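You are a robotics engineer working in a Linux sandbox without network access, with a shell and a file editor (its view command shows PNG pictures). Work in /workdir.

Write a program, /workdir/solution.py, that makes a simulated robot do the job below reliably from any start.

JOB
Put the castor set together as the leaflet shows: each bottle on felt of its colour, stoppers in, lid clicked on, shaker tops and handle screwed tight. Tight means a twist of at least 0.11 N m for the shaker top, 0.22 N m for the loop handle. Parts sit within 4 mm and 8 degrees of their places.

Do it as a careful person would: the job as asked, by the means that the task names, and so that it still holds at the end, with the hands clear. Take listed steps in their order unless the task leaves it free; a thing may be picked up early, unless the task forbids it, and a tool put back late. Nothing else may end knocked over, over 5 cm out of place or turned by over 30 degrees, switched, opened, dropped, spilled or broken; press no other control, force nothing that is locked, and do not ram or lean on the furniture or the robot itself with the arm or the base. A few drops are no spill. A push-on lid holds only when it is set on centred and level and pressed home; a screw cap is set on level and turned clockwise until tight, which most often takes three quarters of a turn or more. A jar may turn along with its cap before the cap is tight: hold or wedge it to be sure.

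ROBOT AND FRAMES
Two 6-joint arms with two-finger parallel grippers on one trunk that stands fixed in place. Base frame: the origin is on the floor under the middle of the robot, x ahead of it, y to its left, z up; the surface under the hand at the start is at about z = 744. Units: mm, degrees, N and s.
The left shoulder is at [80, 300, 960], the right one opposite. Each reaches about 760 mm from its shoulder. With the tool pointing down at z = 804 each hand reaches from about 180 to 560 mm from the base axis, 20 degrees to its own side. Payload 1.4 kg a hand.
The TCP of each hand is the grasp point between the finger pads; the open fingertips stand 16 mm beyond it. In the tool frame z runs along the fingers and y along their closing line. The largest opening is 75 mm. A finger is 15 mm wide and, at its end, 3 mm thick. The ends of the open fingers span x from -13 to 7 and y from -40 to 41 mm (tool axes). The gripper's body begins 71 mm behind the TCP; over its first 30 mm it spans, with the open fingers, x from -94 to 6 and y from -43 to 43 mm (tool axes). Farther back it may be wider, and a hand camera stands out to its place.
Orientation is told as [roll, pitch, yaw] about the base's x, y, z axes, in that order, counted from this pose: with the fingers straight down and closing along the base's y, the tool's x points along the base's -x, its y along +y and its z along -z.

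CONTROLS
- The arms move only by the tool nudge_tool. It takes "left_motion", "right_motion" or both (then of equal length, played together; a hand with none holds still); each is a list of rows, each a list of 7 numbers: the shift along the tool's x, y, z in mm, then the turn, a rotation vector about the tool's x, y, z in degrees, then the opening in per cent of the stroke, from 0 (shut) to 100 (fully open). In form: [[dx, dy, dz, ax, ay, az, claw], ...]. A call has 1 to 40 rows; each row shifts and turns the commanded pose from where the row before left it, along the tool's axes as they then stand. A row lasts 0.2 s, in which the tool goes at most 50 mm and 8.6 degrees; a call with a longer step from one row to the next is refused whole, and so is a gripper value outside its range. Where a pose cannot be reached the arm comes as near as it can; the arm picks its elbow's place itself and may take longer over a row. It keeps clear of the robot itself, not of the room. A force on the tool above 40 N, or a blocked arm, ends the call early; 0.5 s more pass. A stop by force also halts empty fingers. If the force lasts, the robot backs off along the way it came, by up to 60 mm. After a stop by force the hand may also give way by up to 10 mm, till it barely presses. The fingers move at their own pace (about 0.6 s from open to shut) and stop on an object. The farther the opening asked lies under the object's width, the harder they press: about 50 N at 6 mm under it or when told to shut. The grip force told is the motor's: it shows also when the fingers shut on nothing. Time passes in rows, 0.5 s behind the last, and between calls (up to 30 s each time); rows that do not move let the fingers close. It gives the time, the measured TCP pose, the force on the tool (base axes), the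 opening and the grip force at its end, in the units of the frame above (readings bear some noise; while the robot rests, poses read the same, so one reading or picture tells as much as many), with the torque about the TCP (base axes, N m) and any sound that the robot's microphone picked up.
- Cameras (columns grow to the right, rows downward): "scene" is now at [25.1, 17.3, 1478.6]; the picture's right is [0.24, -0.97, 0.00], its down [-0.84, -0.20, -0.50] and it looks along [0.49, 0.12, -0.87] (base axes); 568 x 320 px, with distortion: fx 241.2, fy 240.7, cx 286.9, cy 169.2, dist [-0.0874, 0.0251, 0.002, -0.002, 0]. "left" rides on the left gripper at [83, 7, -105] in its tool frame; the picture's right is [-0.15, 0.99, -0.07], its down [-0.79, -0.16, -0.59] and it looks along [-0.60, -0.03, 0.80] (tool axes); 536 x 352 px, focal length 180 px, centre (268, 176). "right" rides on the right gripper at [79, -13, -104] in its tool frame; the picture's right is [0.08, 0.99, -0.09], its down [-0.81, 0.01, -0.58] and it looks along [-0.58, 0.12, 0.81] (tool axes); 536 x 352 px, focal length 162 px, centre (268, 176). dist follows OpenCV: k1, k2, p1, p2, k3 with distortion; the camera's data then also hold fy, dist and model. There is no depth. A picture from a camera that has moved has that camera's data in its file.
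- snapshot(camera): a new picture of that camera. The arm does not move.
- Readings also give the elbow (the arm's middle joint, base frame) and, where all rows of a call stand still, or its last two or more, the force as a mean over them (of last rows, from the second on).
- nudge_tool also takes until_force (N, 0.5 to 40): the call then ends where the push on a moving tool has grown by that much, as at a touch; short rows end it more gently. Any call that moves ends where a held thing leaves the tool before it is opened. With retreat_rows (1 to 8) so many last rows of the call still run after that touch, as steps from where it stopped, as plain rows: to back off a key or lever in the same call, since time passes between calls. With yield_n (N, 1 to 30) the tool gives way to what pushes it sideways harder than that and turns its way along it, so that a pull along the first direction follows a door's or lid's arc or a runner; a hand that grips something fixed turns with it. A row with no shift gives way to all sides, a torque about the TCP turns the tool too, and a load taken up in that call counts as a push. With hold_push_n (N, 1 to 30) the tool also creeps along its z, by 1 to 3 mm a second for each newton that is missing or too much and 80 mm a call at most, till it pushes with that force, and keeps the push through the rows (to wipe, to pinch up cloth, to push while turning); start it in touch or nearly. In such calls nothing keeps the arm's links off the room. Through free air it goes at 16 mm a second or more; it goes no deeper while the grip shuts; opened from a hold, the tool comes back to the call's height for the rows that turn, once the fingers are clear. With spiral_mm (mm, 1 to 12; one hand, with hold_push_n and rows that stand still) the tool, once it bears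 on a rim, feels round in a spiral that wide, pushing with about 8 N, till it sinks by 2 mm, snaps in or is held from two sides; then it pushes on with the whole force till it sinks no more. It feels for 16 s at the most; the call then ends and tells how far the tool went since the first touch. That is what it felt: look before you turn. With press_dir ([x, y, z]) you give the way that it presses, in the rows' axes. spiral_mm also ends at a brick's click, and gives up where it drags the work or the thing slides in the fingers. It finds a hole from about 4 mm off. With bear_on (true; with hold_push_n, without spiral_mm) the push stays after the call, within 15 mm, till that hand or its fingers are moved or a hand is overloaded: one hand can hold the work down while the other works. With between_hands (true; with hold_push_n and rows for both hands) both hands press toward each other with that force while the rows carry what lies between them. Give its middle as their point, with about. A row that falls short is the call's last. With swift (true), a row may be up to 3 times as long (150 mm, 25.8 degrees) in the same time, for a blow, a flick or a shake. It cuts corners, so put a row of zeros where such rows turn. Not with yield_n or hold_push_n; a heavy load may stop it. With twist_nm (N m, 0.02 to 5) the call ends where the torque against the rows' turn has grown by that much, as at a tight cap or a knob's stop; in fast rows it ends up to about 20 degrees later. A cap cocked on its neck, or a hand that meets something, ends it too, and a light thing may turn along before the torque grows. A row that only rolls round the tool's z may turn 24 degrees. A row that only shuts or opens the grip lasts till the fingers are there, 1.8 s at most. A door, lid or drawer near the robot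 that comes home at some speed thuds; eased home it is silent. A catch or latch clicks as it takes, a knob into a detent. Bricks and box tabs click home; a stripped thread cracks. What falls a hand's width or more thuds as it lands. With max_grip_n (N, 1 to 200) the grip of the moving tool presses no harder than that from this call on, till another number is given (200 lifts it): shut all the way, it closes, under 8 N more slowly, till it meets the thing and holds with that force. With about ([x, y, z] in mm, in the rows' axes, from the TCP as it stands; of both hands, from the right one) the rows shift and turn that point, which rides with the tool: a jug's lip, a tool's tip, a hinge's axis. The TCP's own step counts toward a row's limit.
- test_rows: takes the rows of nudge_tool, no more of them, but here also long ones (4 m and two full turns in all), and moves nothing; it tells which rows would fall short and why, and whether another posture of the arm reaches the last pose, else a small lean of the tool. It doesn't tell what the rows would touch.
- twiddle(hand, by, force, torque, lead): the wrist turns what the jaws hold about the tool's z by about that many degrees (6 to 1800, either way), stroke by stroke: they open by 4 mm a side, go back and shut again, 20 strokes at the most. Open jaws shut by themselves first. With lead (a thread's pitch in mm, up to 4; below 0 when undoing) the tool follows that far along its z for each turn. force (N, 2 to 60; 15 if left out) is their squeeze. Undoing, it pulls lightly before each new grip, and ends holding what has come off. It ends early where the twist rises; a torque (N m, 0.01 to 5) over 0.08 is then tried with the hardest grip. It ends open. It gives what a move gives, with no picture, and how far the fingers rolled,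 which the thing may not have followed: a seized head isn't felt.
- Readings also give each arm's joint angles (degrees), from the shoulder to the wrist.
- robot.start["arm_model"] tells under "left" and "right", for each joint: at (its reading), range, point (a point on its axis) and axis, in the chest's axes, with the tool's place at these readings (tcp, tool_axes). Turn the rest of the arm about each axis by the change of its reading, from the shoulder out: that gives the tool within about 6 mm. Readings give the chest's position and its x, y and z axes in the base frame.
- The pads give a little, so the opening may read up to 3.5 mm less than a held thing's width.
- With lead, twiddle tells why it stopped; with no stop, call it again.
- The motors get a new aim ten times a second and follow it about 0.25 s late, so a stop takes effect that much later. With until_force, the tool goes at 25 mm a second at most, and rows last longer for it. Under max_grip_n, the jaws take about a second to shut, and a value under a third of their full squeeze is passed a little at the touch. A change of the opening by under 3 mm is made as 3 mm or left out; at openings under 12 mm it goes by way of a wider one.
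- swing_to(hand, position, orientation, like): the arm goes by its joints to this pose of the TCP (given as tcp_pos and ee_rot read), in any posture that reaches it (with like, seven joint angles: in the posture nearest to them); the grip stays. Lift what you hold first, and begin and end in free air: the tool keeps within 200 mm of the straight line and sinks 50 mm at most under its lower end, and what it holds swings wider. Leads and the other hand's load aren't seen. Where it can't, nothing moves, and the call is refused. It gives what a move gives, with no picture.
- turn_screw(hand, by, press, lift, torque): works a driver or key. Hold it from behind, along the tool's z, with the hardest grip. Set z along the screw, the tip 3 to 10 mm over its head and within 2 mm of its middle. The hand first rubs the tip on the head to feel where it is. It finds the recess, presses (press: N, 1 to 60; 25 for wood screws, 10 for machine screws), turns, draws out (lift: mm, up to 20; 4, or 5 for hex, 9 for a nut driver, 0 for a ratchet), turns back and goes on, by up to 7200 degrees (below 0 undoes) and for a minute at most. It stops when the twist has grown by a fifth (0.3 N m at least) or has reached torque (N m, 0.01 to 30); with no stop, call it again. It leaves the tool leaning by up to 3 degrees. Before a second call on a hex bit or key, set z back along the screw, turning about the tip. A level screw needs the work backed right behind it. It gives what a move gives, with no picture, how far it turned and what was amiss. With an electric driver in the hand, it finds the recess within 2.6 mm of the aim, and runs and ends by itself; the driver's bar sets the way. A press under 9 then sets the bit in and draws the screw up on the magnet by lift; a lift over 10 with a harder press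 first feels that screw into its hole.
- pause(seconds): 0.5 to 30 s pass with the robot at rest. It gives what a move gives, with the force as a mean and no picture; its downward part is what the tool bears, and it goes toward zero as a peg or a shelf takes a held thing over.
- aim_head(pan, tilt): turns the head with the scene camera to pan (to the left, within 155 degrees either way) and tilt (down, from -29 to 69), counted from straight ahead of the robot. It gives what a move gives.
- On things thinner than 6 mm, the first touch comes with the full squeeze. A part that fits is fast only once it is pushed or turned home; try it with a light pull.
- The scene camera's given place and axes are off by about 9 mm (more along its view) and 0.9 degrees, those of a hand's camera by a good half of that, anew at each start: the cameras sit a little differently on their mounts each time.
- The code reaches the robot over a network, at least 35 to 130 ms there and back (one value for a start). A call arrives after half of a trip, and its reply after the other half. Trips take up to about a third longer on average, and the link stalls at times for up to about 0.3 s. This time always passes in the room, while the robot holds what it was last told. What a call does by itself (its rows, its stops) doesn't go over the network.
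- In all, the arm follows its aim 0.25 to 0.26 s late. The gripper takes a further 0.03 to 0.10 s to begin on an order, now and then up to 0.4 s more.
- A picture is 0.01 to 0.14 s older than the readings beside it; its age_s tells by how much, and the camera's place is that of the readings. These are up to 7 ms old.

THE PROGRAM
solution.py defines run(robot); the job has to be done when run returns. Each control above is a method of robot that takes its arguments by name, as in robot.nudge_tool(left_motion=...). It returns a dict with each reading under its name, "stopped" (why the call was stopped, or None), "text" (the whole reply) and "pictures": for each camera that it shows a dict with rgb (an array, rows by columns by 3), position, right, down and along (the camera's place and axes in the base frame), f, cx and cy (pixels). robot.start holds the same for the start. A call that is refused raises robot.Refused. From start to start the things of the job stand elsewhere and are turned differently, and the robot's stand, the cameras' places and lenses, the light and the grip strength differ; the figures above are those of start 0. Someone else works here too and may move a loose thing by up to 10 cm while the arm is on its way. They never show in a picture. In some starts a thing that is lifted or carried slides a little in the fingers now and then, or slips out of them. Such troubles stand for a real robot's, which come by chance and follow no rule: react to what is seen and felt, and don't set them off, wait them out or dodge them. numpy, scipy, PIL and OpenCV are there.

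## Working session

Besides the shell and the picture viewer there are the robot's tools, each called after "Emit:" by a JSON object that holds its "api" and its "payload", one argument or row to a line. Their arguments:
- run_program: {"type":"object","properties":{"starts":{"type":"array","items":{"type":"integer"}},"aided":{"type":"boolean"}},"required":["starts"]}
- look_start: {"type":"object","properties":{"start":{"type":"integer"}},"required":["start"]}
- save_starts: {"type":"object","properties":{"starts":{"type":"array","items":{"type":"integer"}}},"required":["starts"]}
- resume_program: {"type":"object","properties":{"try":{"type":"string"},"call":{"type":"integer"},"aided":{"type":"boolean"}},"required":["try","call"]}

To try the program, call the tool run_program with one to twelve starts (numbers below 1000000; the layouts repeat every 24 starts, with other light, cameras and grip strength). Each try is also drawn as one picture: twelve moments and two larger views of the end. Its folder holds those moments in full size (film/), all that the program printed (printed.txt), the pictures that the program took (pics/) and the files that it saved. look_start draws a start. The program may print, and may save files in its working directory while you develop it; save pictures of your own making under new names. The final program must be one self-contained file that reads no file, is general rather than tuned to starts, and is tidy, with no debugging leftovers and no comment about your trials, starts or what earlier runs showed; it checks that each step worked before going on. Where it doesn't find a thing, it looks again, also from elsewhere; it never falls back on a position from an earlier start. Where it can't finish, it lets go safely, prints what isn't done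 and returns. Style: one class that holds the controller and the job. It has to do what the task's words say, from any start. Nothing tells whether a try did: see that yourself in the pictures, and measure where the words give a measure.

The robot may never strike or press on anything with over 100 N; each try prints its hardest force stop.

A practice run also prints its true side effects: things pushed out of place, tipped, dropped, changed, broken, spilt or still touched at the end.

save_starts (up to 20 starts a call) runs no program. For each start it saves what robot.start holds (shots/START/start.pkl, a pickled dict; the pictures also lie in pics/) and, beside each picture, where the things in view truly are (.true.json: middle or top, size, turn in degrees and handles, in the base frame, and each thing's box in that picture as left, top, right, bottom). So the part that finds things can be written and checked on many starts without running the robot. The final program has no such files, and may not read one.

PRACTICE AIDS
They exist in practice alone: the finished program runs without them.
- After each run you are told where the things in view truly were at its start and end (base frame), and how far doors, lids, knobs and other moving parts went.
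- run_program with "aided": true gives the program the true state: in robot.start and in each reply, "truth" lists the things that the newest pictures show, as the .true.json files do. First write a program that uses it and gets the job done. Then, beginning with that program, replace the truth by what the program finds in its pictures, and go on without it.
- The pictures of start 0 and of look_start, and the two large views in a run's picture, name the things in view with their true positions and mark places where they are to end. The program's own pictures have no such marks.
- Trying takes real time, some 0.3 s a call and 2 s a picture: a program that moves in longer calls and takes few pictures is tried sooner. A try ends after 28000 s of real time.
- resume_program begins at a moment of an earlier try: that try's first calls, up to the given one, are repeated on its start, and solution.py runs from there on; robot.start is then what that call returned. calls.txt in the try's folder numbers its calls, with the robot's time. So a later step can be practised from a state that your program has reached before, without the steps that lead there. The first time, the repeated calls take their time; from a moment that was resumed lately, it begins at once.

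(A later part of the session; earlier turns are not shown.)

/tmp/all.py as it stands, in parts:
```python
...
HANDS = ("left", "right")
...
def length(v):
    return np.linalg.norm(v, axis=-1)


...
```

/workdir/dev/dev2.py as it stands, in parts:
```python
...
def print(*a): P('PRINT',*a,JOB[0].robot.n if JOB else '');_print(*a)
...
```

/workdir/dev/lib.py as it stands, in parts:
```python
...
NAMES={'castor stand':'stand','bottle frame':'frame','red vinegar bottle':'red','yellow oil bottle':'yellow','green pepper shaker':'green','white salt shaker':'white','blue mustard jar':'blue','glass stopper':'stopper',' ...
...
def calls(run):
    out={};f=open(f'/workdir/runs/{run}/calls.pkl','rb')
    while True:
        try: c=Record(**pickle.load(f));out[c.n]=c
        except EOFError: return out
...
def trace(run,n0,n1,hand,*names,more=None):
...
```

```bash
cd /workdir && sed -n '/HANDLE/,$p' runs/035_start19/log.txt | cut -c1-170 | head -70; echo ------; grep -v '^  ' runs/035_start8/log.txt | cut -c1-150 | head -70
```

```text
# HANDLE c871 t 1762
 plan right 42 -50 21.9 cost 6.3 7.4
  fit 878 handle 3 [ 0.1  0.  -0.1  0.1  0.   0. ] 28 32 e-t [ 0.5 -1.5  7.1] t92 y-63
MOVED [-0.7  1.2  0.5] [-3. -0.  2.] 888 19.6 e-t [ 1.3 -0.   7.2] t92 y-63
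MOVED [ 0.8  0.4 -0.4] [ 4. -0. -4.] 894 19.6 e-t [-4.5  1.1  0.6] t3 y61
  fit 894 frame 3 [1.  3.5 0.3 0.  0.  0.5] 36 19 e-t [2.9 6.9 5.3] t0 y-26
  press 907 [ 1.5  0.7 -0.3] -2,-1,-1.1:1 -2,-1,-1.2:3 -2,-0,-0.8:5 19.6
  press 917 [ 0.3  0.4 -0.4] -0,-0,2.8:3 -1,1,3.1:6 19.6
  press 929 [ 0.   0.2 -0.8] -1,0,2.7:2 -0,0,3.2:5 19.6
  press 943 [0.2 0.3 1. ] 0,0,2.7:2 0,1,3.0:4 19.6
  press 955 [-0.2 -0.1  1.2] 0,1,2.3:3 1,1,2.8:6 19.6
  press 969 [-3.8  0.9 -1.9] 3,-0,2.3:4 3,0,2.5:4 19.6
  press 979 [ 0.2 -0.7 -0.5] 1,1,2.3:5 -1,3,2.2:6 19.8
  press 993 [ 1.   1.2 -2.1] -2,-1,2.0:4 -2,-1,2.7:5 19.8
MOVED [ 2.8 -2.2 -2.1] [ 3. -0. -1.] 1001 19.6 e-t [-3.9  0.4  4.5] t1 y60
LOST 1001 frame 3 [1.  1.  0.2 0.  0.  0. ] 30 12 e-t [3.8 7.9 5.4] t0 y-26
PRINT Trying again: the frame is not where it was. 1001
# FRAME c1002 t 2001
FOUND frame e-t [1.7 2.9 5.6] t0 y-26 1012
  press 1019 [ 1.   1.2 -2.1] -3,1,3.1:4 -3,1,3.1:5 -3,0,2.6:7 19.6
  => [-0.4 -0.1  2.7] e-t [1.7 2.9 5.6] t0 y-26
# HANDLE c1022 t 2045
 plan right 41 -50 21.9 cost 6.9 7.4
LOST 1028 handle 3 [-0.   0.  -0.   0.   0.  -0.1] 53 41 e-t [-0.5 -0.3  4.6] t91 y-89
PRINT Trying again: the handle is not where it was. 1028
# HANDLE c1028 t 2082
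FOUND handle e-t [-0.6 -0.5  4.8] t91 y-89 1038
 plan right 42 -50 21.9 cost 6.6 7.2
  fit 1044 handle 3 [-0.  -0.  -0.   0.  -0.   0.2] 52 39 e-t [-0.7 -0.2  4.5] t91 y-89
MOVED [-3.5  1.   3.3] [-1.  0. -0.] 1050 19.4 e-t [ 4.  -0.3  5.3] t91 y-89
MOVED [ 4.1 -1.9 -2.5] [1. 0. 1.] 1056 19.4 e-t [-2.5 -0.5  1.5] t0 y77
LOST 1056 frame 3 [ 2.3  7.3 -0.1  0.   0.  -1. ] 34 20 e-t [3.  4.2 5.5] t0 y-26
PRINT Trying again: the frame is not where it was. 1056
# FRAME c1056 t 2168
FOUND frame e-t [2.7 3.5 5.4] t0 y-26 1067
  press 1074 [-0.1 -0.7  0.3] -2,1,3.3:1 -4,1,1.0:3 -3,1,0.5:5 -3,1,0.4:6 19.4
  => [0.4 0.2 2.5] e-t [2.7 3.5 5.4] t0 y-26
# HANDLE c1077 t 2225
 plan right 41 -50 21.9 cost 6.9 7.4
  fit 1083 handle 3 [ 0.   0.1 -0.  -0.1  0.  -0. ] 53 41 e-t [-0.5 -1.1  5.4] t91 y-89
MOVED [-3.8  0.9  3.6] [-1. -0. -0.] 1089 19.4 e-t [ 5.  -0.3  4.9] t91 y-89
MOVED [ 4.4 -2.1 -2.7] [ 1. -0.  1.] 1095 19.4 e-t [-2.1 -0.3  0.8] t1 y76
  fit 1095 frame 3 [ 1.   3.6 -0.   0.   0.   0.6] 34 19 e-t [3.7 7.1 5.3] t0 y-26
  press 1107 [-2.8 -3.  -3. ] 1,2,1.5:5 -1,3,1.5:7 19.4
  press 1119 [3.5 5.  2.8] -2,-3,3.9:3 -2,-2,4.1:7 19.4
  press 1133 [5.1 4.5 1.9] -4,-3,4.6:5 -3,-3,4.7:6 19.4
  press 1145 [4.1 6.3 1.8] -2,-4,4.8:6 -3,-3,5.0:6 19.4
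  press 1159 [ 1.7 -2.8 -2.8] -3,5,9.0:3 -3,5,8.6:4 19.4
  press 1172 [-1.9 -2.1 -2.2] 0,5,8.4:7 -0,6,8.1:6 19.4
  press 1186 [0.8 2.4 1.7] -1,-1,4.8:2 -1,-0,5.1:4 19.4
  press 1200 [3.1 1.9 1.5] -2,-1,5.1:2 -2,-1,5.6:5 19.4
MOVED [-7.2 -1.6  6. ] [-0. -0.  2.] 1208 19.4 e-t [-1.9 -0.7 -0.5] t1 y75
LOST 1208 frame 3 [1.3 3.2 0.3 0.  0.  0.2] 28 12 e-t [ 4.  10.3  5.6] t0 y-26
PRINT Trying again: the frame is not where it was. 1208
# FRAME c1208 t 2473
FOUND frame e-t [2.1 3.7 4.8] t0 y-26 1218
  press 1228 [3.1 1.9 1.5] -1,2,3.2:1 -2,2,1.6:2 -2,2,1.5:2 -3,2,0.0:3 -3,2,-0.0:6 19.4
  => [0.7 0.4 1.9] e-t [2.1 3.7 4.8] t0 y-26
# HANDLE c1231 t 2521
 plan right 41 -50 21.9 cost 6.8 7.5
  fit 1237 handle 3 [-0. -0. -0. -0.  0.  0.] 49 39 e-t [-1.3 -1.9  5.2] t91 y-133
MOVED [-3.6  1.7  3.1] [-3. -0.  1.] 1245 19.4 e-t [ 2.8 -4.4  4.2] t91 y-133
MOVED [ 0.2 -4.3  5.7] [4. 1. 1.] 1251 19.4 e-t [-3.2 -0.6 -7.3] t7 y75
  fit 1251 frame 3 [1.6 4.4 0.6 0.  0.  0.7] 30 16 e-t [3.6 8.1 5.4] t0 y-26
  press 1261 [-3.7 -2.6 -7.6] 0,-0,-8.9:3 19.4
  press 1273 [ 0.1 -2.2 -0.2] -1,5,2.7:5 -3,7,2.5:7 19.4
  press 1285 [-1.  -0.2 -0.2] 1,1,2.6:2 2,1,2.8:5 19.4
  press 1297 [1.1 1.6 1.3] -0,0,2.4:2 0,1,3.0:3 19.4
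  press 1311 [-0.7  0.9 -1.2] 1,-0,2.8:4 1,0,2.5:7 19.4
  press 1318 [-0.3  0.2 -1. ] 1,2,2.2:4 1,2,2.2:7 19.4
------
#  sv t 227
stock 97.6 733.8 []
# FRAME c115 t 227
 plan right 20 20 23.4 cost 4.0 3.6
# YELLOW BOTTLE c161 t 354
 plan left 30 30 19.5 cost 3.7 3.8
# RED BOTTLE c198 t 430
 plan right 40 40 19.5 cost 4.2 4.1
# BLUE JAR c249 t 540
 plan right 30 30 29.3 cost 3.7 3.7
# WHITE SHAKER c290 t 614
 plan left 47 47 23.4 cost 4.6 4.5
# GREEN SHAKER c329 t 698
 plan left 20 20 23.4 cost 3.5 3.5
# STOPPER 1 c366 t 775
 plan right 20 20 21.5 cost 3.4 4.2
TRUTH off glass stopper 114 [329. -93. 748.] 83 call 401
LOST 403 stopper 1 2 [ 5.4 -3.6  2.6] 8 8 e-t [117.3  18.9 116.2] t83 y-172
PRINT Trying again: the stopper 1 is not where it was. 403
# STOPPER 1 c403 t 858
FOUND stopper 1 e-t [120.9  12.7 109. ] t83 y-172 413
STRAIGHTEN stopper 1 10.0 e-t [120.9  12.7 109. ] t83 y-172
PRINT Trying again: the fingers missed the stopper 1. 421
# STOPPER 1 c424 t 910
FOUND stopper 1 e-t [121.3  11.1 106. ] t83 y-172 435
STRAIGHTEN stopper 1 10.0 e-t [121.3  11.1 106. ] t83 y-172
PRINT Trying again: the fingers missed the stopper 1. 442
# STOPPER 1 c445 t 971
FOUND stopper 1 e-t [122.2  11.3 105.6] t83 y-172 456
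STRAIGHTEN stopper 1 10.0 e-t [122.2  11.3 105.6] t83 y-172
PRINT Trying again: the fingers missed the stopper 1. 464
# STOPPER 1 c467 t 1031
FOUND stopper 1 e-t [122.3  11.6 102.2] t83 y-172 478
STRAIGHTEN stopper 1 10.0 e-t [122.3  11.6 102.2] t83 y-172
PRINT Trying again: the fingers missed the stopper 1. 489
# STOPPER 1 c492 t 1097
FOUND stopper 1 e-t [123.4  13.8 101.6] t83 y-172 503
STRAIGHTEN stopper 1 10.0 e-t [123.4  13.8 101.6] t83 y-172
LOST 518 stopper 1 2 [2.  7.5 1. ] 15 17 e-t [119.3  31.4 103.3] t83 y-172
PRINT Trying again: the stopper 1 is not where it was. 518
# STOPPER 1 c518 t 1166
FOUND stopper 1 e-t [ 2.4  1.3 -2.1] t83 y-172 529
 plan right -23 70 21.5 cost 7.3 7.5
!! 567 stopped in row 1 (right hand): the arm was blocked; the commanded pose is now the measured one
# STOPPER 2 c576 t 1290
 plan right 40 40 21.5 cost 4.3 5.0
MOVED [-1.8  1.2 -2.2] [-1.  0.  0.] 588 20.0 e-t [ 1.6  1.5 -1.9] t2 y-51
# TOP 1 c622 t 1371
 plan left 35 35 30.3 cost 5.7 5.2
# TOP 2 c870 t 1899
 plan left 20 20 30.3 cost 5.1 4.7
# LID c1067 t 2319
 plan left 20 20 37.1 cost 6.1 4.5
!! 1107 heard: snap
# HANDLE c1114 t 2411
 plan right 42 -50 21.5 cost 6.8 7.2
MOVED [-8.3  2.3  7.2] [-5.  0.  2.] 1130 19.4 e-t [12.6 -7.4 -4.3] t91 y-120
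MOVED [-2.2 -2.7 -2.9] [ 4. -3. -1.] 1136 19.4 e-t [  1.8   1.  -16. ] t2 y55
END 1497 t 3154.6 MB 389 cpu 273.6
VERDICT y 1 0/-0; r 1 0/-0; w 2 0/0; g 1 0/0; b 0 0/0 handle 0/-0 tilt 1
PRINT The castor set is assembled. 1497
```

```bash
cd /workdir && sed -n '/STOPPER 1 c366/,/c403/p' runs/035_start8/log.txt | cut -c1-200; cd dev; export OPENBLAS_NUM_THREADS=1; cat > c1.py <<'E'
from lib import *
trace('035_start8',378,403,'right','stopper','yellow')
E
python3 c1.py
```

```text
# STOPPER 1 c366 t 775
 plan right 20 20 21.5 cost 3.4 4.2
  fit 373 stopper 1 3 [ 0.8  0.  -0.1] 30 34 e-t [ 1.9 -0.4 -3.2] t0 y-4
  held 380 19.8 e-t [ 2.1 -1.4 -4. ] t1 y-4
  held 386 19.8 e-t [ 1.7 -0.8 -3.7] t1 y24
  fit 386 yellow bottle 3 [1.7 0.8 0.9] 21 16 e-t [-4.   8.4 -0.1] t12 y87
  press 396 [0.3 0.2 1. ] -4,-2,6.4:2 -8,-4,-0.4:2 19.8
  press 396 [0.3 0.2 1. ] 19.8
TRUTH off glass stopper 114 [329. -93. 748.] 83 call 401
LOST 403 stopper 1 2 [ 5.4 -3.6  2.6] 8 8 e-t [117.3  18.9 116.2] t83 y-172
PRINT Trying again: the stopper 1 is not where it was. 403
# STOPPER 1 c403 t 858
378 set_cla 459.1 -318.4 766.9 F -2 0 0 o20 | 457 -317 759 t1 | 444 -76 806 t12 
379 glide 458.3 -318.4 791.2 F -0 -0 -3 o20 | 456 -317 784 t1 | 444 -76 806 t12 
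381 travel 442.5 -98.5 917.2 F -4 -0 -1 o20 | 441 -92 911 t30 | 444 -76 806 t12 
383 travel 433.9 -61.6 922.0 F -5 -5 -2 o20 | 434 -62 914 t10 | 444 -76 806 t12 
385 travel 438.8 -68.7 908.5 F 5 3 2 o20 | 437 -68 901 t1 | 444 -76 806 t12 
387 glide 441.6 -69.6 896.4 F 0 1 2 o20 | 440 -69 888 t1 | 444 -76 806 t12 
388 settle 442.4 -69.6 892.1 F -5 -4 -2 o20 | 441 -69 884 t1 | 444 -76 806 t12 
389 settle 440.8 -70.4 890.5 F -5 -3 -2 o20 | 439 -70 882 t1 | 444 -76 806 t12 
390 settle 442.0 -69.7 892.1 F -5 -4 -1 o20 | 440 -69 884 t1 | 444 -76 806 t12 
391 settle 440.2 -70.6 891.1 F -5 -4 -2 o20 | 439 -70 883 t1 | 444 -76 806 t12 
392 settle 440.4 -70.9 890.2 F -5 -4 -2 o20 | 439 -70 882 t1 | 444 -76 806 t12 
393 settle 441.3 -70.3 890.0 F -6 -3 -2 o20 | 440 -69 882 t1 | 444 -76 806 t12 
394 dip 440.5 -70.5 884.9 F -4 -3 -1 o20 | 439 -70 877 t1 | 444 -76 806 t12 
395 press 437.3 -72.3 879.2 F -0 -0 2 o20 | 435 -72 871 t2 | 444 -76 806 t12 
396 press 433.4 -74.6 872.4 F -0 -0 2 o20 | 431 -75 864 t3 | 444 -76 806 t12 
397 bear 433.6 -74.7 871.6 F 2 1 -0 o20 | 432 -74 864 t3 | 444 -76 806 t12 
398 bear 433.6 -74.6 871.7 F 1 0 0 o20 | 432 -74 864 t3 | 444 -76 806 t12 
399 set_cla 433.6 -74.5 871.8 F 0 0 -0 o33 | 330 -89 751 t102 | 444 -76 806 t12 
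400 glide 422.3 -81.2 914.7 F 0 0 -4 o33 | 329 -93 748 t83 | 444 -76 806 t12 
402 travel 447.2 -109.0 929.8 F -4 1 -1 o33 | 329 -93 748 t83 | 444 -76 806 t12 
```

```bash
cd /workdir/dev; export OPENBLAS_NUM_THREADS=1; cat b4.py; cat > c2.py <<'E'
from lib import *
for run in sys.argv[1:]:
    C=calls(run);prev={};out=[]
    for n,c in C.items():
        for x in c.truth:
            k=NAMES.get(x['name'])
            if k in('yellow','red','white','green','blue','frame'):
                held=any(c.r[h+'_grip_width']<36 and c.arms and c.arms[h]['claw']==0 and length(np.array(c.r[h+'_tcp_pos'])[:2]-x['centre'][:2])<30 for h in HANDS)
                t=x['tilt'];b=t>=5 and not held
                if b and not prev.get(k): out.append('%d %s t%d %s'%(n,k,t,'/'.join(c.st[:3])))
                prev[k]=b
    print(run,out)
E
python3 c2.py $(cd ../runs; ls -d 035* 034* 033*)
```

```text
from lib import *
run=sys.argv[1];C=calls(run);prev={}
for n,c in C.items():
    for x in c.truth:
        k=NAMES.get(x['name'])
        if k in('green','white','blue','red','yellow','frame','stand'):
            v=np.r_[x['centre'],x['tilt']]
            if n>int(sys.argv[2]) and k in prev and (abs(v[3]-prev[k][3])>=3 or k=='stand' and length(v[:2]-prev[k][:2])>1.5): print(n,c.st,k,v);prev[k]=v
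            if k not in prev or n<=int(sys.argv[2]): prev[k]=vTraceback (most recent call last):
  File "/workdir/dev/c2.py", line 8, in <module>
    held=any(c.r[h+'_grip_width']<36 and c.arms and c.arms[h]['claw']==0 and length(np.array(c.r[h+'_tcp_pos'])[:2]-x['centre'][:2])<30 for h in HANDS)
  File "/workdir/dev/c2.py", line 8, in <genexpr>
    held=any(c.r[h+'_grip_width']<36 and c.arms and c.arms[h]['claw']==0 and length(np.array(c.r[h+'_tcp_pos'])[:2]-x['centre'][:2])<30 for h in HANDS)
             ~~~^^^^^^^^^^^^^^^^^
KeyError: 'left_grip_width'
```

```bash
cd /workdir/dev; export OPENBLAS_NUM_THREADS=1; sed -i 's/    for n,c in C.items():/    for n,c in C.items():\n        if c.k=="snapshot": continue/' c2.py; python3 c2.py $(cd ../runs; ls -d 035* 034* 033*) | cut -c1-300; python3 b4.py 035_start8 161 | head
```

```text
033_start11 []
033_start16 []
033_start4 []
033_start5 []
033_start6 []
033_start8 []
034_start16 ['176 yellow t39 carry/seat/inspect', '224 red t40 carry/seat/inspect', '299 white t40 carry/seat/inspect', '1130 green t6 carry/seat/insert', '1143 green t7 carry/seat/insert', '1155 green t12 carry/seat/insert']
034_start18 ['172 yellow t69 carry/seat/inspect', '246 blue t50 carry/seat/inspect', '289 white t50 carry/seat/inspect', '329 green t85 carry/seat/inspect']
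034_start2 ['215 red t50 carry/seat/inspect']
034_start21 []
034_start5 ['171 yellow t39 carry/seat/inspect', '220 red t30 carry/seat/inspect', '249 red t30 carry/seat/inspect', '276 red t30 carry/seat/inspect', '304 red t27 carry/seat/inspect', '350 red t31 carry/seat/inspect', '376 red t30 carry/seat/inspect', '405 red t31 carry/seat/inspect', '434 red t31 
034_start9 ['204 yellow t40 carry/seat/inspect', '249 red t35 carry/seat/inspect', '374 green t30 carry/seat/inspect']
035_start0 ['175 yellow t40 carry/seat/inspect', '215 red t40 carry/seat/inspect', '261 blue t40 carry/seat/inspect', '340 green t41 carry/seat/inspect']
035_start10 ['305 white t31 carry/seat/inspect']
035_start11 ['173 yellow t30 carry/seat/inspect', '215 red t30 carry/seat/inspect']
035_start12 ['215 red t26 carry/seat/inspect', '254 blue t51 carry/seat/inspect', '297 white t77 carry/seat/inspect', '339 green t60 carry/seat/inspect']
035_start13 ['171 yellow t30 carry/seat/inspect', '209 red t30 carry/seat/inspect']
035_start14 ['170 yellow t40 carry/seat/inspect']
035_start17 ['173 yellow t31 carry/seat/inspect', '214 red t30 carry/seat/inspect', '289 white t60 carry/seat/inspect']
035_start19 ['227 yellow t35 carry/seat/inspect', '357 white t40 carry/seat/inspect']
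035_start4 ['169 yellow t30 carry/seat/inspect', '213 red t30 carry/seat/inspect', '290 white t40 carry/seat/inspect', '331 green t30 carry/seat/inspect']
035_start6 ['169 yellow t64 carry/seat/inspect', '208 red t65 carry/seat/inspect', '291 white t51 carry/seat/inspect', '330 green t50 carry/seat/inspect']
035_start7 ['171 yellow t40 carry/seat/inspect', '193 yellow t9 carry/seat/release', '247 blue t50 carry/seat/inspect', '283 white t50 carry/seat/inspect', '376 yellow t12 search/views_about/visit']
035_start8 ['213 red t70 carry/seat/inspect', '225 yellow t14 carry/seat/insert', '304 white t77 carry/seat/inspect', '399 yellow t12 carry/seat/release', '421 yellow t12 straighten/seize/grasp', '442 yellow t12 straighten/seize/grasp', '464 yellow t12 straighten/seize/grasp', '489 yellow t12 straig
175 ['carry', 'seat', 'inspect', 'visit', 'travel', 'follow', 'drive'] yellow [448.  20. 875.  20.]
177 ['carry', 'seat', 'inspect', 'visit', 'travel', 'follow', 'drive'] yellow [382. -73. 904.   1.]
213 ['carry', 'seat', 'inspect', 'visit', 'travel', 'follow', 'drive'] red [ 498. -122.  854.   70.]
216 ['carry', 'seat', 'inspect', 'visit', 'travel', 'follow', 'drive'] red [ 463. -198.  861.   30.]
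219 ['carry', 'seat', 'inspect', 'travel', 'follow', 'drive'] red [503. -86. 865.   1.]
224 ['carry', 'seat', 'insert', 'probe', 'dip', 'drive'] yellow [436. -68. 810.   4.]
225 ['carry', 'seat', 'insert', 'probe', 'lower', 'glide', 'follow', 'drive'] yellow [443. -74. 808.  14.]
227 ['carry', 'seat', 'insert', 'probe', 'lower', 'press', 'drive'] frame [477. -41. 797.   3.]
229 ['carry', 'seat', 'insert', 'probe', 'glide', 'follow', 'drive'] frame [477. -41. 796.   0.]
264 ['carry', 'seat', 'inspect', 'visit', 'travel', 'follow', 'drive'] blue [416.  50. 885.  20.]
```

```bash
cd /workdir && sed -n '/YELLOW BOTTLE c161/,/BLUE/p' runs/035_start8/log.txt | cut -c1-200; sed -n '/YELLOW BOTTLE/,/RED/p;/STOPPER 1/,/STOPPER 2/p' runs/035_start7/log.txt | cut -c1-200; cd dev; export OPENBLAS_NUM_THREADS=1; cat > c1.py <<'E'
from lib import *
trace('035_start8',219,230,'right','red','yellow','frame')
trace('035_start7',184,195,'left','yellow','frame')
E
python3 c1.py
```

```text
# YELLOW BOTTLE c161 t 354
 plan left 30 30 19.5 cost 3.7 3.8
  fit 168 yellow bottle 3 [-0.3  1.4 -0.1] 32 30 e-t [ 1.2  2.8 -4.7] t0 y158
  held 174 19.6 e-t [ 1.9  1.4 -5.8] t1 y158
  held 180 19.6 e-t [ 3.3 -1.2 -4.8] t1 y93
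  fit 180 frame 3 [-0.  -0.2  0.4  0.   0.   0.1] 38 41 e-t [ 4.8  3.2 -3.1] t0 y-50
  press 191 [ 0.1  0.1 -0.9] 0,1,19.8:0 -3,4,11.8:2 -4,5,4.9:1 -2,3,4.4:6 -2,3,4.4:8 19.6
  fit 198 yellow bottle 2 [-3.2  3.6  3.5] 38 48 e-t [ 2.3 -0.4 -4.9] t3 y92
  => [-3.2  3.6  3.5] e-t [ 2.3 -0.4 -4.9] t3 y92
# RED BOTTLE c198 t 430
 plan right 40 40 19.5 cost 4.2 4.1
  fit 205 red bottle 3 [-2.9 -0.2  1. ] 41 35 e-t [-0.8  0.5 -3.3] t0 y-104
  held 212 19.8 e-t [-0.  -0.3 -4.7] t1 y-104
  held 220 19.8 e-t [ 0.5 -0.9 -3.6] t1 y-124
  fit 220 frame 3 [ 0.6 -1.8  1.   0.   0.  -4. ] 26 26 e-t [ 7.4  0.4 -2.1] t0 y-58
  press 227 [-0.2 -0.6 -0. ] 5,2,34.7:2 5,2,34.9:4 19.8
  press 242 [-0.   0.1  0.3] 1,1,2.4:3 1,0,2.4:3 -1,1,-1.7:4 -0,1,-1.6:5 19.8
  fit 249 red bottle 2 [ 2.8  1.3 -3.2] 45 56 e-t [ 2.5 -0.4 -4.6] t0 y-124
  => [ 2.8  1.3 -3.2] e-t [ 2.5 -0.4 -4.6] t0 y-124
# BLUE JAR c249 t 540
# YELLOW BOTTLE c157 t 347
 plan left 10 10 19.2 cost 3.3 3.3
  fit 164 yellow bottle 3 [-0.   0.4 -0.5] 39 41 e-t [ 1.   1.5 -0.2] t0 y139
  held 170 19.3 e-t [ 1.2  0.1 -0.7] t1 y139
  held 177 19.0 e-t [ 1.5 -0.1  0. ] t1 y107
  fit 177 frame 3 [-0.8  0.7 -0.7  0.   0.   0.3] 33 45 e-t [-1.8  4.4  0.5] t0 y33
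  press 189 [ 0.3  0.2 -0.4] -0,-0,5.8:2 -0,0,5.0:3 -0,0,4.9:3 -0,0,4.9:5 19.0
  fit 196 yellow bottle 2 [ 1.1  5.7 -2.5] 23 34 e-t [ 0.3  0.3 -5.6] t9 y108
  => [ 1.1  5.7 -2.5] e-t [ 0.3  0.3 -5.6] t9 y108
# RED BOTTLE c196 t 440
# STOPPER 1 c356 t 779
 plan right 44 44 21.1 cost 4.5 5.3
  fit 363 stopper 1 3 [ 0.5  0.2 -0.6] 34 42 e-t [2.7 0.1 1.2] t0 y112
  held 369 20.2 e-t [2.3 0.5 0.1] t2 y112
  held 375 19.9 e-t [1.9 0.7 1.1] t0 y157
LOST 375 yellow bottle 3 [5.3 4.8 1. ] 22 34 e-t [ 2.6  1.1 -2.5] t12 y108
PRINT Trying again: the yellow bottle is not where it was. 375
# YELLOW BOTTLE c375 t 827
# YELLOW BOTTLE c375 t 827
FOUND yellow bottle e-t [0.6 0.6 1.2] t12 y108 385
FOUND yellow bottle e-t [0.6 0.6 1.2] t12 y108 385
  press 391 [0.9 1.  0.9] -4,-5,0.7:2 -5,-5,-0.0:8 -3,-4,-0.3:9 19.9
  press 391 [0.9 1.  0.9] -4,-5,0.7:2 -5,-5,-0.0:8 -3,-4,-0.3:9 19.9
STRAIGHTEN yellow bottle 12.7 e-t [0.6 0.6 1.2] t12 y108
STRAIGHTEN yellow bottle 12.7 e-t [0.6 0.6 1.2] t12 y108
  fit 408 yellow bottle 2 [-2.3 -0.1 -3.2] 38 54 e-t [0.9 1.3 1.4] t0 y107
  fit 408 yellow bottle 2 [-2.3 -0.1 -3.2] 38 54 e-t [0.9 1.3 1.4] t0 y107
  => [-2.4 -0.4 -1.4] e-t [0.9 1.3 1.4] t0 y107
  => [-2.4 -0.4 -1.4] e-t [0.9 1.3 1.4] t0 y107
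# STOPPER 1 c408 t 901
# STOPPER 1 c408 t 901
 plan left 10 10 21.1 cost 3.3 4.1
 plan left 10 10 21.1 cost 3.3 4.1
  fit 415 stopper 1 3 [-0.6 -0.9 -0.5] 18 22 e-t [ 1.6 -0.4  1.1] t0 y143
  fit 415 stopper 1 3 [-0.6 -0.9 -0.5] 18 22 e-t [ 1.6 -0.4  1.1] t0 y143
  held 421 19.6 e-t [1.6 0.4 1. ] t2 y143
  held 421 19.6 e-t [1.6 0.4 1. ] t2 y143
  held 427 19.6 e-t [ 1.1 -0.6  1. ] t1 y175
  held 427 19.6 e-t [ 1.1 -0.6  1. ] t1 y175
  fit 427 yellow bottle 3 [ 1.1 -1.  -1.1] 38 47 e-t [2.  0.3 0.3] t0 y107
  fit 427 yellow bottle 3 [ 1.1 -1.  -1.1] 38 47 e-t [2.  0.3 0.3] t0 y107
  press 439 [ 0.4 -0.4  0.1] -1,0,9.4:2 -1,0,8.6:5 -1,0,8.1:6 -1,0,5.6:7 -0,0,5.5:9 -1,0,5.4:10 -1,0,5.2:11 19.6
  press 439 [ 0.4 -0.4  0.1] -1,0,9.4:2 -1,0,8.6:5 -1,0,8.1:6 -1,0,5.6:7 -0,0,5.5:9 -1,0,5.4:10 -1,0,5.2:11 19.6
  press 448 [ 0.4 -0.4  0.1] -1,0,5.0:10 -1,0,2.1:12 -1,0,2.0:14 -1,0,-1.1:15 -1,0,-1.2:20 1,0,-0.1:22 -1,1,-0.0:23 -1,1,-1.0:25 -1,1,-0.9:25 19.6
  press 448 [ 0.4 -0.4  0.1] -1,0,5.0:10 -1,0,2.1:12 -1,0,2.0:14 -1,0,-1.1:15 -1,0,-1.2:20 1,0,-0.1:22 -1,1,-0.0:23 -1,1,-1.0:25 -1,1,-0.9:25 19.6
  fit 455 stopper 1 2 [0.1 0.8 0.4] 34 43 e-t [2.7 0.8 2. ] t0 y175
  fit 455 stopper 1 2 [0.1 0.8 0.4] 34 43 e-t [2.7 0.8 2. ] t0 y175
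  => [0.1 0.8 0.4] e-t [2.7 0.8 2. ] t0 y175
  => [0.1 0.8 0.4] e-t [2.7 0.8 2. ] t0 y175
# STOPPER 2 c455 t 988
# STOPPER 2 c455 t 988
 plan right 30 30 21.1 cost 3.7 4.5
  fit 463 stopper 2 3 [ 1.3  0.6 -1.4] 29 30 e-t [2.6 0.2 0.7] t0 y-56
  held 469 20.2 e-t [2.3 1.1 0. ] t1 y-55
  held 475 19.9 e-t [0.9 1.5 0.6] t0 y-34
  fit 475 red bottle 3 [-0.6  1.6 -0.1] 49 46 e-t [1.9 0.7 0.6] t0 y107
  press 485 [ 0.2 -0.1  0.6] -1,-1,8.0:3 -1,-1,8.0:3 -1,-1,6.4:7 -0,-1,5.7:6 -0,-1,5.4:10 -0,-1,4.8:11 19.9
  press 496 [ 0.2 -0.1  0.6] -0,-1,3.9:11 -0,-1,2.7:12 0,-1,2.7:12 0,-0,0.0:14 0,-0,-0.1:15 -0,-1,-0.2:19 -1,-2,-0.7:21 -1,-2,-2.5:25 -1,-2,-3.1:26 -1,-2,-3.9:28 -1,-2,-3.9:27 19.6
  fit 503 stopper 2 2 [ 0.6 -1.4 -1. ] 28 27 e-t [ 2.2 -0.4  0.7] t0 y-34
  => [ 0.6 -1.4 -1. ] e-t [ 2.2 -0.4  0.7] t0 y-34
# TOP 1 c503 t 1082
 plan left 20 20 29.7 cost 5.2 4.7
  fit 510 top 1 3 [ 1.  0. -0.] 46 53 e-t [1.9 0.7 2.3] t0 y-180
  held 516 29.1 e-t [ 2.1 -0.5  1.5] t0 y-180
  held 522 29.1 e-t [ 1.5 -0.1  2.5] t1 y144
  fit 522 white shaker 3 [ 0.   1.2 -1.1] 55 68 e-t [1.7 1.2 1.3] t0 y70
  press 530 [ 0.2 -0.4  0.3] 0,0,4.5:4 0,0,4.6:5 29.1
  press 536 [0.1 0.  0.1] -0,0,2.1:4 -0,-0,2.3:8 29.1
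  press 548 [ 0.9 -0.4  0.7] -1,1,2.2:4 -1,1,2.0:4 29.1
  thread 86 e-t [ 0.8 -0.1  1.6] t0 y58
  fit 556 top 1 2 [1.8 0.4 1.9] 52 53 e-t [ 1.8 -0.   2.2] t0 y58
  stroke 571 l 20 165 o30 9 11 8 13 12 6 8 9 rel -169 e-t [0.1 0.6 0.6] t0 y-107
  stroke 589 l 20 150 o29 15 11 12 13 9 11 7 rel 44 e-t [1.1 0.6 0.9] t0 y103
  stroke 606 l 20 150 o29 11 11 9 11 14 8 7 rel -103 e-t [1.1 0.6 0.2] t0 y-47
  stroke 622 l 20 150 o29 8 7 7 11 9 4 5 rel 112 e-t [1.1 0.6 0.6] t0 y164
  stroke 642 l 20 158 o29 13 12 11 14 7 10 8 rel -43 e-t [1.1 0.6 0.9] t0 y6
  stroke 660 l 20 158 o29 8 11 12 10 7 9 3 rel 163 e-t [1.1 0.6 1.1] t0 y-151
  stroke 677 l 20 158 o29 9 9 10 14 11 11 7 rel 9 e-t [ 0.1 -0.4  1.4] t0 y52
  stroke 696 l 10 172 o29 7 10 10 10 11 17 27 14 17 rel -135 e-t [ 1.1 -0.4  0.7] t0 y-120
  stroke 714 l 10 172 o30 25 30 25 23 28 rel -142 e-t [1.1 0.6 1. ] t0 y176
  => [-0.   0.  -5.4] e-t [1.1 0.6 1. ] t0 y175
# TOP 2 c717 t 1534
 plan left 10 10 29.7 cost 5.6 4.6
  fit 724 top 2 3 [-0.1 -0.   1. ] 46 53 e-t [1.8 0.1 2.3] t0 y-169
  held 730 29.4 e-t [1.2 0.1 2.1] t0 y-169
  held 737 29.4 e-t [0.9 0.3 2.6] t0 y158
  fit 737 green shaker 3 [ 1.2  0.6 -0.9] 38 43 e-t [ 1.7  0.2 -0.9] t0 y-137
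  press 744 [-0.1  0.4 -1. ] 1,-0,5.9:7 1,-0,5.9:9 29.4
  press 750 [-0.4  0.7  0.1] -1,-0,2.3:3 -1,-0,1.7:6 29.4
  thread 112 e-t [1.4 0.9 1.9] t1 y45
  fit 758 top 2 2 [-0.3  0.3  2. ] 40 44 e-t [2.4 0.  1.2] t0 y45
  stroke 775 l 10 210 o29 12 10 10 8 9 8 7 14 7 8 rel -20 e-t [ 1.8 -0.3 -0.7] t0 y-165
  stroke 795 l 10 210 o29 9 12 7 11 8 8 7 11 6 10 rel 136 e-t [ 1.8  0.7 -0.6] t0 y-15
  stroke 815 l 10 210 o29 8 10 8 10 12 10 13 12 7 9 rel -69 e-t [ 1.8  0.7 -0.6] t0 y135
  stroke 836 l 10 225 o29 8 9 5 7 7 10 8 8 8 10 rel 72 e-t [ 2.8 -0.3  0.4] t0 y-90
  stroke 856 l 10 218 o30 8 6 9 9 10 7 9 6 7 9 rel -140 e-t [1.8 0.7 0.4] t0 y53
  stroke 880 l 20 195 o30 9 7 9 13 10 21 27 24 25 25 28 rel 79 e-t [ 1.8 -0.3  0.6] t0 y-134
  => [-0.   0.  -5.7] e-t [ 1.8 -0.3 -0.4] t0 y-135
# LID c883 t 1895
 plan left 20 20 36.4 cost 6.1 4.5
  fit 890 lid 3 [-0.3  0.3  0.7] 54 51 e-t [1.4 0.5 1. ] t0 y-3
  held 896 35.6 e-t [ 1.4 -0.2  1.4] t1 y-3
  held 902 35.6 e-t [ 1.3 -0.3  1.3] t0 y-20
  fit 902 blue jar 3 [-0.9 -0.7  0.7] 42 35 e-t [0.9 0.1 0.9] t0 y-129
  press 913 [-0.2  0.  -0. ] -2,1,1.9:2 -0,0,0.8:3 0,0,0.8:4 0,0,0.5:10 1,0,0.5:12 1,0,0.3:13 35.6
!! 915 heard: snap
  press 915 [-0.2  0.  -0. ] 1,0,0.3:13 1,1,-0.7:14 35.6
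  fit 922 lid 2 [ 1.2  1.1 -0.4] 45 36 e-t [1.2 1.1 1.3] t0 y-20
  => [ 1.2  1.1 -0.4] e-t [1.2 1.1 1.3] t0 y-20
# HANDLE c922 t 1977
 plan right -1 90 21.1 cost 13.3 13.3
  fit 929 handle 3 [-0.   0.1 -0.1 -0.1 -0.   0. ] 35 49 e-t [1.7 1.7 1.2] t92 y62
MOVED [-0.5  0.1  0.2] [ 8. -0.  0.] 935 19.0 e-t [1.2 0.6 0.2] t92 y62
MOVED [ 0.1 -0.7  0.1] [ 3.  0. -0.] 941 18.8 e-t [ 0.8 -1.1 -0.5] t2 y123
  fit 941 frame 3 [ 0.8  0.1 -0.9  0.   0.   0.6] 27 48 e-t [-0.2  4.3  0.5] t0 y28
  press 950 [-0.1  0.4  0.4] 1,1,1.7:4 1,1,2.0:5 18.8
  press 961 [-0.6  0.2  0. ] 0,0,1.2:5 -0,0,-0.6:5 -0,0,-0.8:8 18.8
  thread 3 e-t [ 0.7 -0.8 -0.9] t0 y120
  fit 971 handle 2 [-0.3  0.1 -2.2  0.   0.   1.8] 30 29 e-t [ 1.4  0.4 -0.5] t0 y120
  stroke 988 l 30 105 o47 13 14 10 15 12 12 8 8 12 10 rel -84 e-t [1.8 0.3 0.2] t0 y16
  stroke 1005 l 30 90 o5 12 13 15 11 13 13 12 10 rel 175 e-t [ 1.8  0.3 -0.1] t0 y-85
  stroke 1022 l 30 90 o48 14 12 13 13 13 10 11 7 rel 86 e-t [ 1.8  0.3 -0.4] t0 y-174
  stroke 1039 l 30 90 o5 11 15 12 10 13 14 12 11 rel -3 e-t [1.8 0.3 0.2] t0 y97
  stroke 1056 l 30 90 o48 14 14 12 11 10 11 10 12 rel -93 e-t [ 1.8  0.3 -0.1] t0 y7
  stroke 1075 l 40 98 o6 14 11 10 11 12 10 13 9 10 rel 170 e-t [ 1.8  0.3 -0.4] t0 y-90
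  stroke 1092 l 40 90 o48 11 13 15 10 16 9 10 7 rel 80 e-t [ 1.8  0.3 -0.7] t0 y-180
  stroke 1112 r 60 98 o48 12 12 13 10 10 12 11 11 8 rel -17 e-t [ 1.8  0.3 -0. ] t0 y83
  stroke 1131 r 60 90 o5 8 11 13 12 10 13 7 10 rel -105 e-t [ 1.8  0.3 -0.4] t0 y-5
  stroke 1148 r 60 90 o48 11 9 13 13 12 9 9 10 rel 165 e-t [ 1.8  0.3 -0.7] t0 y-95
  stroke 1165 r 60 90 o6 11 13 11 8 11 12 14 11 rel 76 e-t [1.8 0.3 0. ] t0 y176
  stroke 1182 r 60 90 o48 9 12 9 13 8 11 12 11 rel -14 e-t [ 1.8  0.3 -0.3] t0 y86
  stroke 1199 r 60 90 o6 14 10 10 13 10 12 9 17 rel -103 e-t [ 1.8  0.3 -0.6] t0 y-3
  stroke 1211 l 30 82 o6 53 rel -113 e-t [ 1.8  0.3 -0.3] t0 y-13
  => [ 0.   0.  -6.1] e-t [ 1.8  0.3 -0.3] t0 y-13
  fit 1225 handle 5 [-0.7 -0.  -0.2  0.   0.   0.6] 22 0 e-t [ 1.   0.3 -0.5] t0 y-13
  fit 1225 lid 5 [ 0.3 -0.6  0. ] 42 0 e-t [1.5 0.5 1.3] t0 y-20
  fit 1225 top 1 5 [-0.3 -0.2  0.3] 46 0 e-t [0.8 0.3 1.3] t0 y175
  fit 1225 top 2 5 [0.6 0.8 1.4] 39 0 e-t [2.3 0.5 1. ] t0 y-135
  fit 1225 stopper 1 5 [-1.1 -0.4 -0.9] 29 0 e-t [0.6 0.4 1. ] t0 y175
  fit 1225 stopper 2 5 [-1.1  0.6 -0.1] 27 0 e-t [0.1 0.2 0.6] t0 y-34
END 1226 t 2618.9 MB 397 cpu 247.4
VERDICT y 1 0/0; r 0 0/0; w 1 0/0; g 1 0/0; b 2 0/-0 handle 0/-0 tilt 0
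PRINT The castor set is assembled. 1226
219 travel 501.7 -87.7 905.9 F 2 -1 2 o20 | 503 -86 865 t1 | 436 -68 810 t3 | 476 -40 796 t0 
221 glide 500.2 -91.1 893.8 F 1 1 2 o20 | 502 -90 853 t1 | 436 -68 810 t3 | 476 -40 796 t0 
222 settle 497.3 -92.6 887.0 F -5 -2 -1 o20 | 499 -91 847 t1 | 436 -68 810 t3 | 476 -40 796 t0 
223 settle 498.8 -90.6 887.7 F -5 -3 -2 o20 | 501 -89 847 t1 | 436 -68 810 t3 | 476 -40 796 t0 
224 dip 497.9 -91.1 881.7 F -4 -3 0 o20 | 499 -90 841 t1 | 436 -68 810 t4 | 477 -41 796 t2 
225 glide 502.4 -89.3 881.9 F 1 -0 3 o20 | 504 -87 841 t2 | 443 -74 808 t14 | 477 -41 797 t2 
226 press 502.7 -89.3 881.8 F -1 -0 2 o20 | 504 -87 841 t2 | 444 -74 807 t15 | 477 -41 797 t2 
227 press 502.6 -89.0 881.9 F -0 -1 4 o20 | 504 -87 841 t2 | 443 -74 808 t14 | 477 -41 797 t3 
228 bear 502.0 -89.2 880.8 F -1 -0 -0 o20 | 504 -87 841 t2 | 443 -74 808 t14 | 477 -41 797 t3 
229 glide 501.1 -91.3 891.7 F 1 1 -4 o20 | 503 -90 852 t1 | 444 -74 807 t13 | 477 -41 796 t0 
230 settle 501.1 -91.1 886.3 F -5 -4 -2 o20 | 503 -89 846 t1 | 444 -74 807 t13 | 477 -41 796 t0 
184 glide 425.4 160.5 873.1 F 1 0 2 o19 | 423 161 831 t0 | 476 137 808 t0 
185 glide 425.2 160.4 867.5 F 0 -0 1 o19 | 423 161 826 t0 | 476 137 808 t0 
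186 press 425.2 160.1 864.7 F 1 0 2 o19 | 423 161 823 t0 | 476 137 808 t0 
187 press 425.2 160.6 863.8 F 0 0 3 o19 | 423 161 822 t0 | 476 137 808 t0 
188 press 425.2 160.6 863.8 F -1 1 3 o19 | 423 161 822 t0 | 476 137 808 t0 
189 press 425.2 160.8 863.7 F -1 1 5 o19 | 423 161 822 t0 | 476 137 808 t0 
190 bear 425.1 160.4 863.7 F -1 1 0 o19 | 423 161 822 t0 | 476 137 808 t0 
191 bear 425.1 160.4 863.7 F 0 -0 2 o19 | 423 161 822 t0 | 476 137 808 t0 
192 set_cla 425.2 160.5 863.6 F -1 1 -1 o32 | 425 163 821 t4 | 476 137 808 t0 
193 glide 417.5 163.1 908.1 F 0 0 -3 o32 | 426 166 820 t9 | 476 137 808 t0 
195 travel 417.5 134.3 919.5 F -5 4 -2 o32 | 426 166 820 t9 | 476 137 808 t0 
```

```bash
cd /workdir && cat > dev/c3.py <<'E'
import glob,re,sys
for f in sorted(glob.glob('/workdir/runs/03[3-9]_*/log.txt')):
    cur=None;out=[];lastp=None
    for l in dict.fromkeys(open(f)):
        if l.startswith('# '): cur=l.split()[1]
        if l.startswith('  press'): lastp=[x for x in l.split() if ':' in x][-1:] or lastp
        if l.startswith('  =>') and cur in('FRAME','YELLOW','RED','BLUE','WHITE','GREEN'): out.append(cur[0]+' '+lastp[0].split(':')[0]+' '+l.split()[-2]+(l.split()[-1] if cur=='FRAME' else ''))
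    fy=[l.split()[-1] for l in dict.fromkeys(open(f)) if re.match(r'  fit \d+ frame 3',l)]
    print(f.split('/')[-2][2:],' | '.join(out),*fy[1:7])
E
python3 dev/c3.py
```

```text
3_start11 
3_start16 
3_start4 
3_start5 
3_start6 
3_start8 
4_start16 F -0,-0,1.8 t0y-47 | Y -0,-0,-2.3 t0 | R 1,0,-2.4 t0 | B -1,0,-1.0 t0 | W -0,-1,-1.3 t0 | G 1,-0,-3.3 t0 y-47 y-48 y-47 y-47 y-47 y-48
4_start18 F -1,-0,2.5 t0y43 | Y 2,-1,-1.8 t0 | R -1,1,-0.9 t0 | B 1,-2,-1.0 t0 | W -0,2,-1.8 t0 | G 1,-1,-3.3 t0 y43 y43 y43 y43 y44 y43
4_start2 F -1,-1,0.9 t0y126 | Y -1,-3,-2.0 t0 | R 0,-0,-1.3 t0 | B -1,0,-2.0 t0 | W 1,-0,-2.1 t0 | G -1,0,-2.1 t0 | B -0,2,-3.1 t0 | Y 1,-1,-1.2 t0 | R 0,-0,-7.2 t0 | G 0,-0,-7.2 t0 y126 y126 y127 y127 y127 y121
4_start21 F 0,-1,2.4 t0y-178
4_start5 F -2,-1,2.4 t0y-44 | Y 1,-3,-1.1 t0 | B 1,-2,-2.3 t0 | W -1,-1,0.8 t0 | G 1,-1,-3.2 t0 | Y -4,-3,-1.7 t0 y-44 y-45 y-42 y-43 y-43
4_start9 F 0,-1,0.9 t0y-99 | Y -0,-1,-1.8 t0 | R 0,-1,-1.5 t0 | B -1,1,-2.1 t0 | W 1,-0,-3.6 t0 | G -2,0,-1.8 t0 y-99 y-99 y-98 y-100 y-98 y-100
5_start0 F 0,-1,0.5 t0y34 | Y -0,-1,-2.7 t0 | R -0,-0,-3.3 t0 | B 1,-2,-2.5 t0 | W -1,-1,-2.3 t0 | G 0,-1,-3.1 t0 y34 y34 y33 y34 y33 y34
5_start10 F -0,0,0.9 t0y-21 | Y 1,-1,-1.6 t0 | R 0,1,-2.1 t0 | B -2,-1,-1.4 t0 | W -0,1,-2.0 t0 | G 1,-1,-1.9 t0 y-21 y-23 y-23 y-22 y-21 y-21
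5_start11 F -1,0,1.9 t0y-145 | Y 1,1,-1.1 t0 | R 1,0,-2.6 t0 | B 0,1,-0.4 t0 | W 0,0,-0.8 t0 | G 1,-1,-2.1 t0 y-145 y-145 y-144 y-145 y-146 y-147
5_start12 F -0,0,1.7 t0y-175 | Y -0,-1,-0.9 t0 | R 1,-1,-2.0 t0 | B -0,1,-1.2 t0 | W 2,1,1.8 t0 | G -0,1,1.6 t0 y-175 y-174 y-173 y-174 y-174 y-175
5_start13 F -1,0,1.8 t0y42 | Y 0,-1,-2.4 t0 | R -1,-1,-1.9 t0 | B 0,-0,-1.3 t0 | W -0,0,-2.6 t0 | G 0,-0,-2.6 t0 y42 y42 y43 y42 y43 y42
5_start14 F -0,0,1.8 t0y-100 | Y 2,-0,-0.9 t0 | R 1,1,-2.5 t0 | B -1,-1,-1.9 t0 | W 0,-0,-1.0 t0 | G 1,0,-2.0 t0 y-100 y-101 y-102 y-99 y-99 y-99
5_start17 F -0,-1,2.3 t0y-176 | Y -1,-0,-1.8 t0 | R 0,-1,-3.0 t0 | B 0,0,-1.5 t0 | W 1,-0,-2.5 t0 | G -1,0,-1.8 t0 y-176 y-177 y-175 y-175 y-176 y-177
5_start19 F 0,0,1.2 t0y-26 | Y 1,-1,-2.0 t0 | R -1,0,-2.0 t0 | B 1,-0,-1.3 t0 | W -0,-0,-2.0 t0 | G -0,-0,-1.2 t0 | F -3,0,2.6 t0y-26 | F -3,1,0.4 t0y-26 | F -3,2,-0.0 t0y-26 | F 1,-1,5.2 t0y-26 y-65 y-26 y-27 y-26 y-27 y-26
5_start4 F 0,0,1.4 t0y108 | Y 0,0,-1.5 t0 | R -0,-1,-1.7 t0 | B -0,-0,-1.9 t0 | W -1,-1,-1.9 t0 | G -1,-1,-2.8 t0 y108 y107 y108 y108 y109 y108
5_start6 F 0,-0,1.8 t0y-114 | Y 2,1,-1.2 t0 | R 0,0,-1.8 t0 | B -0,-0,-0.8 t0 | W -2,0,-1.0 t0 | G -0,-0,-1.2 t0 y-114 y-115 y-114 y-114 y-113 y-112
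5_start7 F 0,-0,2.3 t0y33 | Y -0,0,4.9 t9 | R -1,1,-1.4 t0 | B -2,2,-0.2 t0 | W 2,-1,-1.9 t0 | G -1,1,-1.3 t0 | Y -3,-4,-0.3 t0 y33 y31 y27 y27 y27 y28
5_start8 F 0,-0,1.5 t0y-50 | Y -2,3,4.4 t3 | R -0,1,-1.6 t0 | B 1,-0,1.7 t0 | W -0,-0,0.4 t0 | G -0,1,-2.1 t0 y-50 y-58 y-50 y-50 y-50 y-50
```

```bash
cd /workdir && cat dev/b12.py dev/b11.py; cd dev; export OPENBLAS_NUM_THREADS=1; python3 b11.py $(cd ../runs; ls -d 035*) | cut -c1-220; grep -h -A1 '^# HANDLE' ../runs/035*/log.txt | grep -v '^#\|^--'
```

```text
from lib import *
def group(things,F):
    I=inverse(F);return Record(solids=[apply(I@t.pose,p) for t in things for p in t.shape.solids],wires=[apply(I@t.pose,w) for t in things for w in t.shape.wires])
for run in sys.argv[1:]:
    V=seen(run);C=calls(run);print(run)
    ns=[n for n,v in V.items() if v.held=='handle' and 'seat' in C[n].st][:9 if '19' in run else 3];s=last(run,ns[0]);P0=V[ns[0]].poses;F=P0['frame']
    T={k:Record(shape=SHAPES[PARTS[k]],pose=p) for k,p in P0.items() if k not in('handle','holder')}
    G=group([T[k] for k in('top 1','top 2','lid','stopper 1','stopper 2')],F)
    for n in ns:
        v=V[n];state(s,C[n-1]);a=s.arms[v.hand];split_view(v,SHAPES['handle'],v.tool@v.grip,[])
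        f=fit_shape([v],SHAPES['frame'],F,[8,8,0],[t for k,t in T.items() if k!='frame'])
        g=fit_shape([v],G,F,[8,8,0]);d=unit(F[:3,3]-v.pose[:3,3])
        print('  ',n,a.motors.round(),'look',d.round(1),'frame',f.step[:2].round(1),round(f.score,2),f.count,'caps',g.step[:2].round(1),round(g.score,2),g.count)
from lib import *
for run in sys.argv[1:]:
    C=calls(run);ns=sorted(C);out=[]
    n0=int([l for l in open(f'/workdir/runs/{run}/log.txt') if l.startswith('# HANDLE')][0].split()[2][1:])
    for n in ns:
        c=C[n]
        if n>n0 and n+1 in C and 'probe' in c.st and c.st[-2]=='settle' and C[n+1].st[-2]=='dip':
            g=lambda m:[x for x in c.truth if NAMES.get(x['name'])==m]
            if g('handle') and g('stand'): h=g('handle')[0];d=np.array(h['centre'])-g('stand')[0]['centre'];out.append('%d:%d,%d/t%d'%(n,d[0],d[1],h['tilt']))
    print(run,*out[:17])
print(h)
035_start0 879:2,5/t2 886:-1,-1/t1 893:2,-1/t2
035_start10 814:-6,3/t0 828:-1,0/t0
035_start11 899:-3,2/t1 907:1,-1/t0
035_start12 972:3,3/t1 981:-1,0/t0
035_start13 916:-1,7/t2 926:3,3/t2 935:5,3/t2 942:4,4/t1 953:2,5/t1 960:1,3/t1 968:2,2/t1
035_start14 844:-5,5/t0 851:0,2/t0
035_start17 832:-3,5/t1 844:1,1/t1
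035_start19 902:1,-3/t3 912:4,2/t3 924:6,2/t3 938:5,4/t2 950:4,4/t2 964:6,2/t2 974:4,2/t1 988:5,-1/t2 1103:2,1/t1 1116:0,0/t0 1128:0,0/t0 1142:0,0/t0 1154:-1,7/t2 1168:2,5/t1 1181:0,0/t0 1195:0,0/t0 1259:5,0/t6
035_start4 887:-3,5/t0 895:1,1/t1
035_start6 943:-2,5/t0 956:1,1/t0
035_start7 945:-3,5/t1 955:2,2/t1
035_start8 1141:-3,-3/t4 1149:-1,1/t3 1160:1,1/t3 1169:1,3/t3 1177:-2,3/t3
{'name': 'loop handle', 'centre': [480.0, -35.0, 891.0], 'size': [52.0, 23.0, 135.0], 'yaw': 55.0, 'tilt': 3, 'foot_top_z': [823.0, 959.0]}
 plan left -32 60 23.7 cost 13.3 5.5
 plan right -31 60 21.9 cost 8.1 5.7
 plan right -12 80 20.6 cost 30.9 7.6
STAGE handle [295.1  15.1] right 9 8 22.7 cost 14.2 4.5
 plan left -35 56 22.7 cost 8.0 5.2
STAGE handle [ 314.2 -565.8] right 25 34 48.5 cost 14.7 14.3
 plan right -22 70 20.8 cost 6.1 6.4
 plan right -10 80 22.4 cost 25.5 10.8
 plan right -33 70 23.0 cost 17.4 6.4
 plan right 42 -50 21.9 cost 6.3 7.4
 plan right 41 -50 21.9 cost 6.9 7.4
FOUND handle e-t [-0.6 -0.5  4.8] t91 y-89 1038
 plan right 41 -50 21.9 cost 6.9 7.4
 plan right 41 -50 21.9 cost 6.8 7.5
  press 1614 [-0.1  0.6 -0.7] -3,1,3.4:4 -3,1,2.6:7 -3,1,2.6:8 -3,1,2.5:10 19.4
 plan right 32 -60 21.9 cost 6.6 9.4
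FOUND handle e-t [-1.  -0.2  4.6] t91 y-87 1782
STAGE handle [ 270.  -233.8] right 11 18 23.7 cost 3.4 5.3
 plan right -35 56 23.7 cost 7.0 5.2
 plan right -8 80 21.4 cost 8.7 7.5
 plan right -1 90 21.1 cost 13.3 13.3
 plan right 42 -50 21.5 cost 6.8 7.2
```

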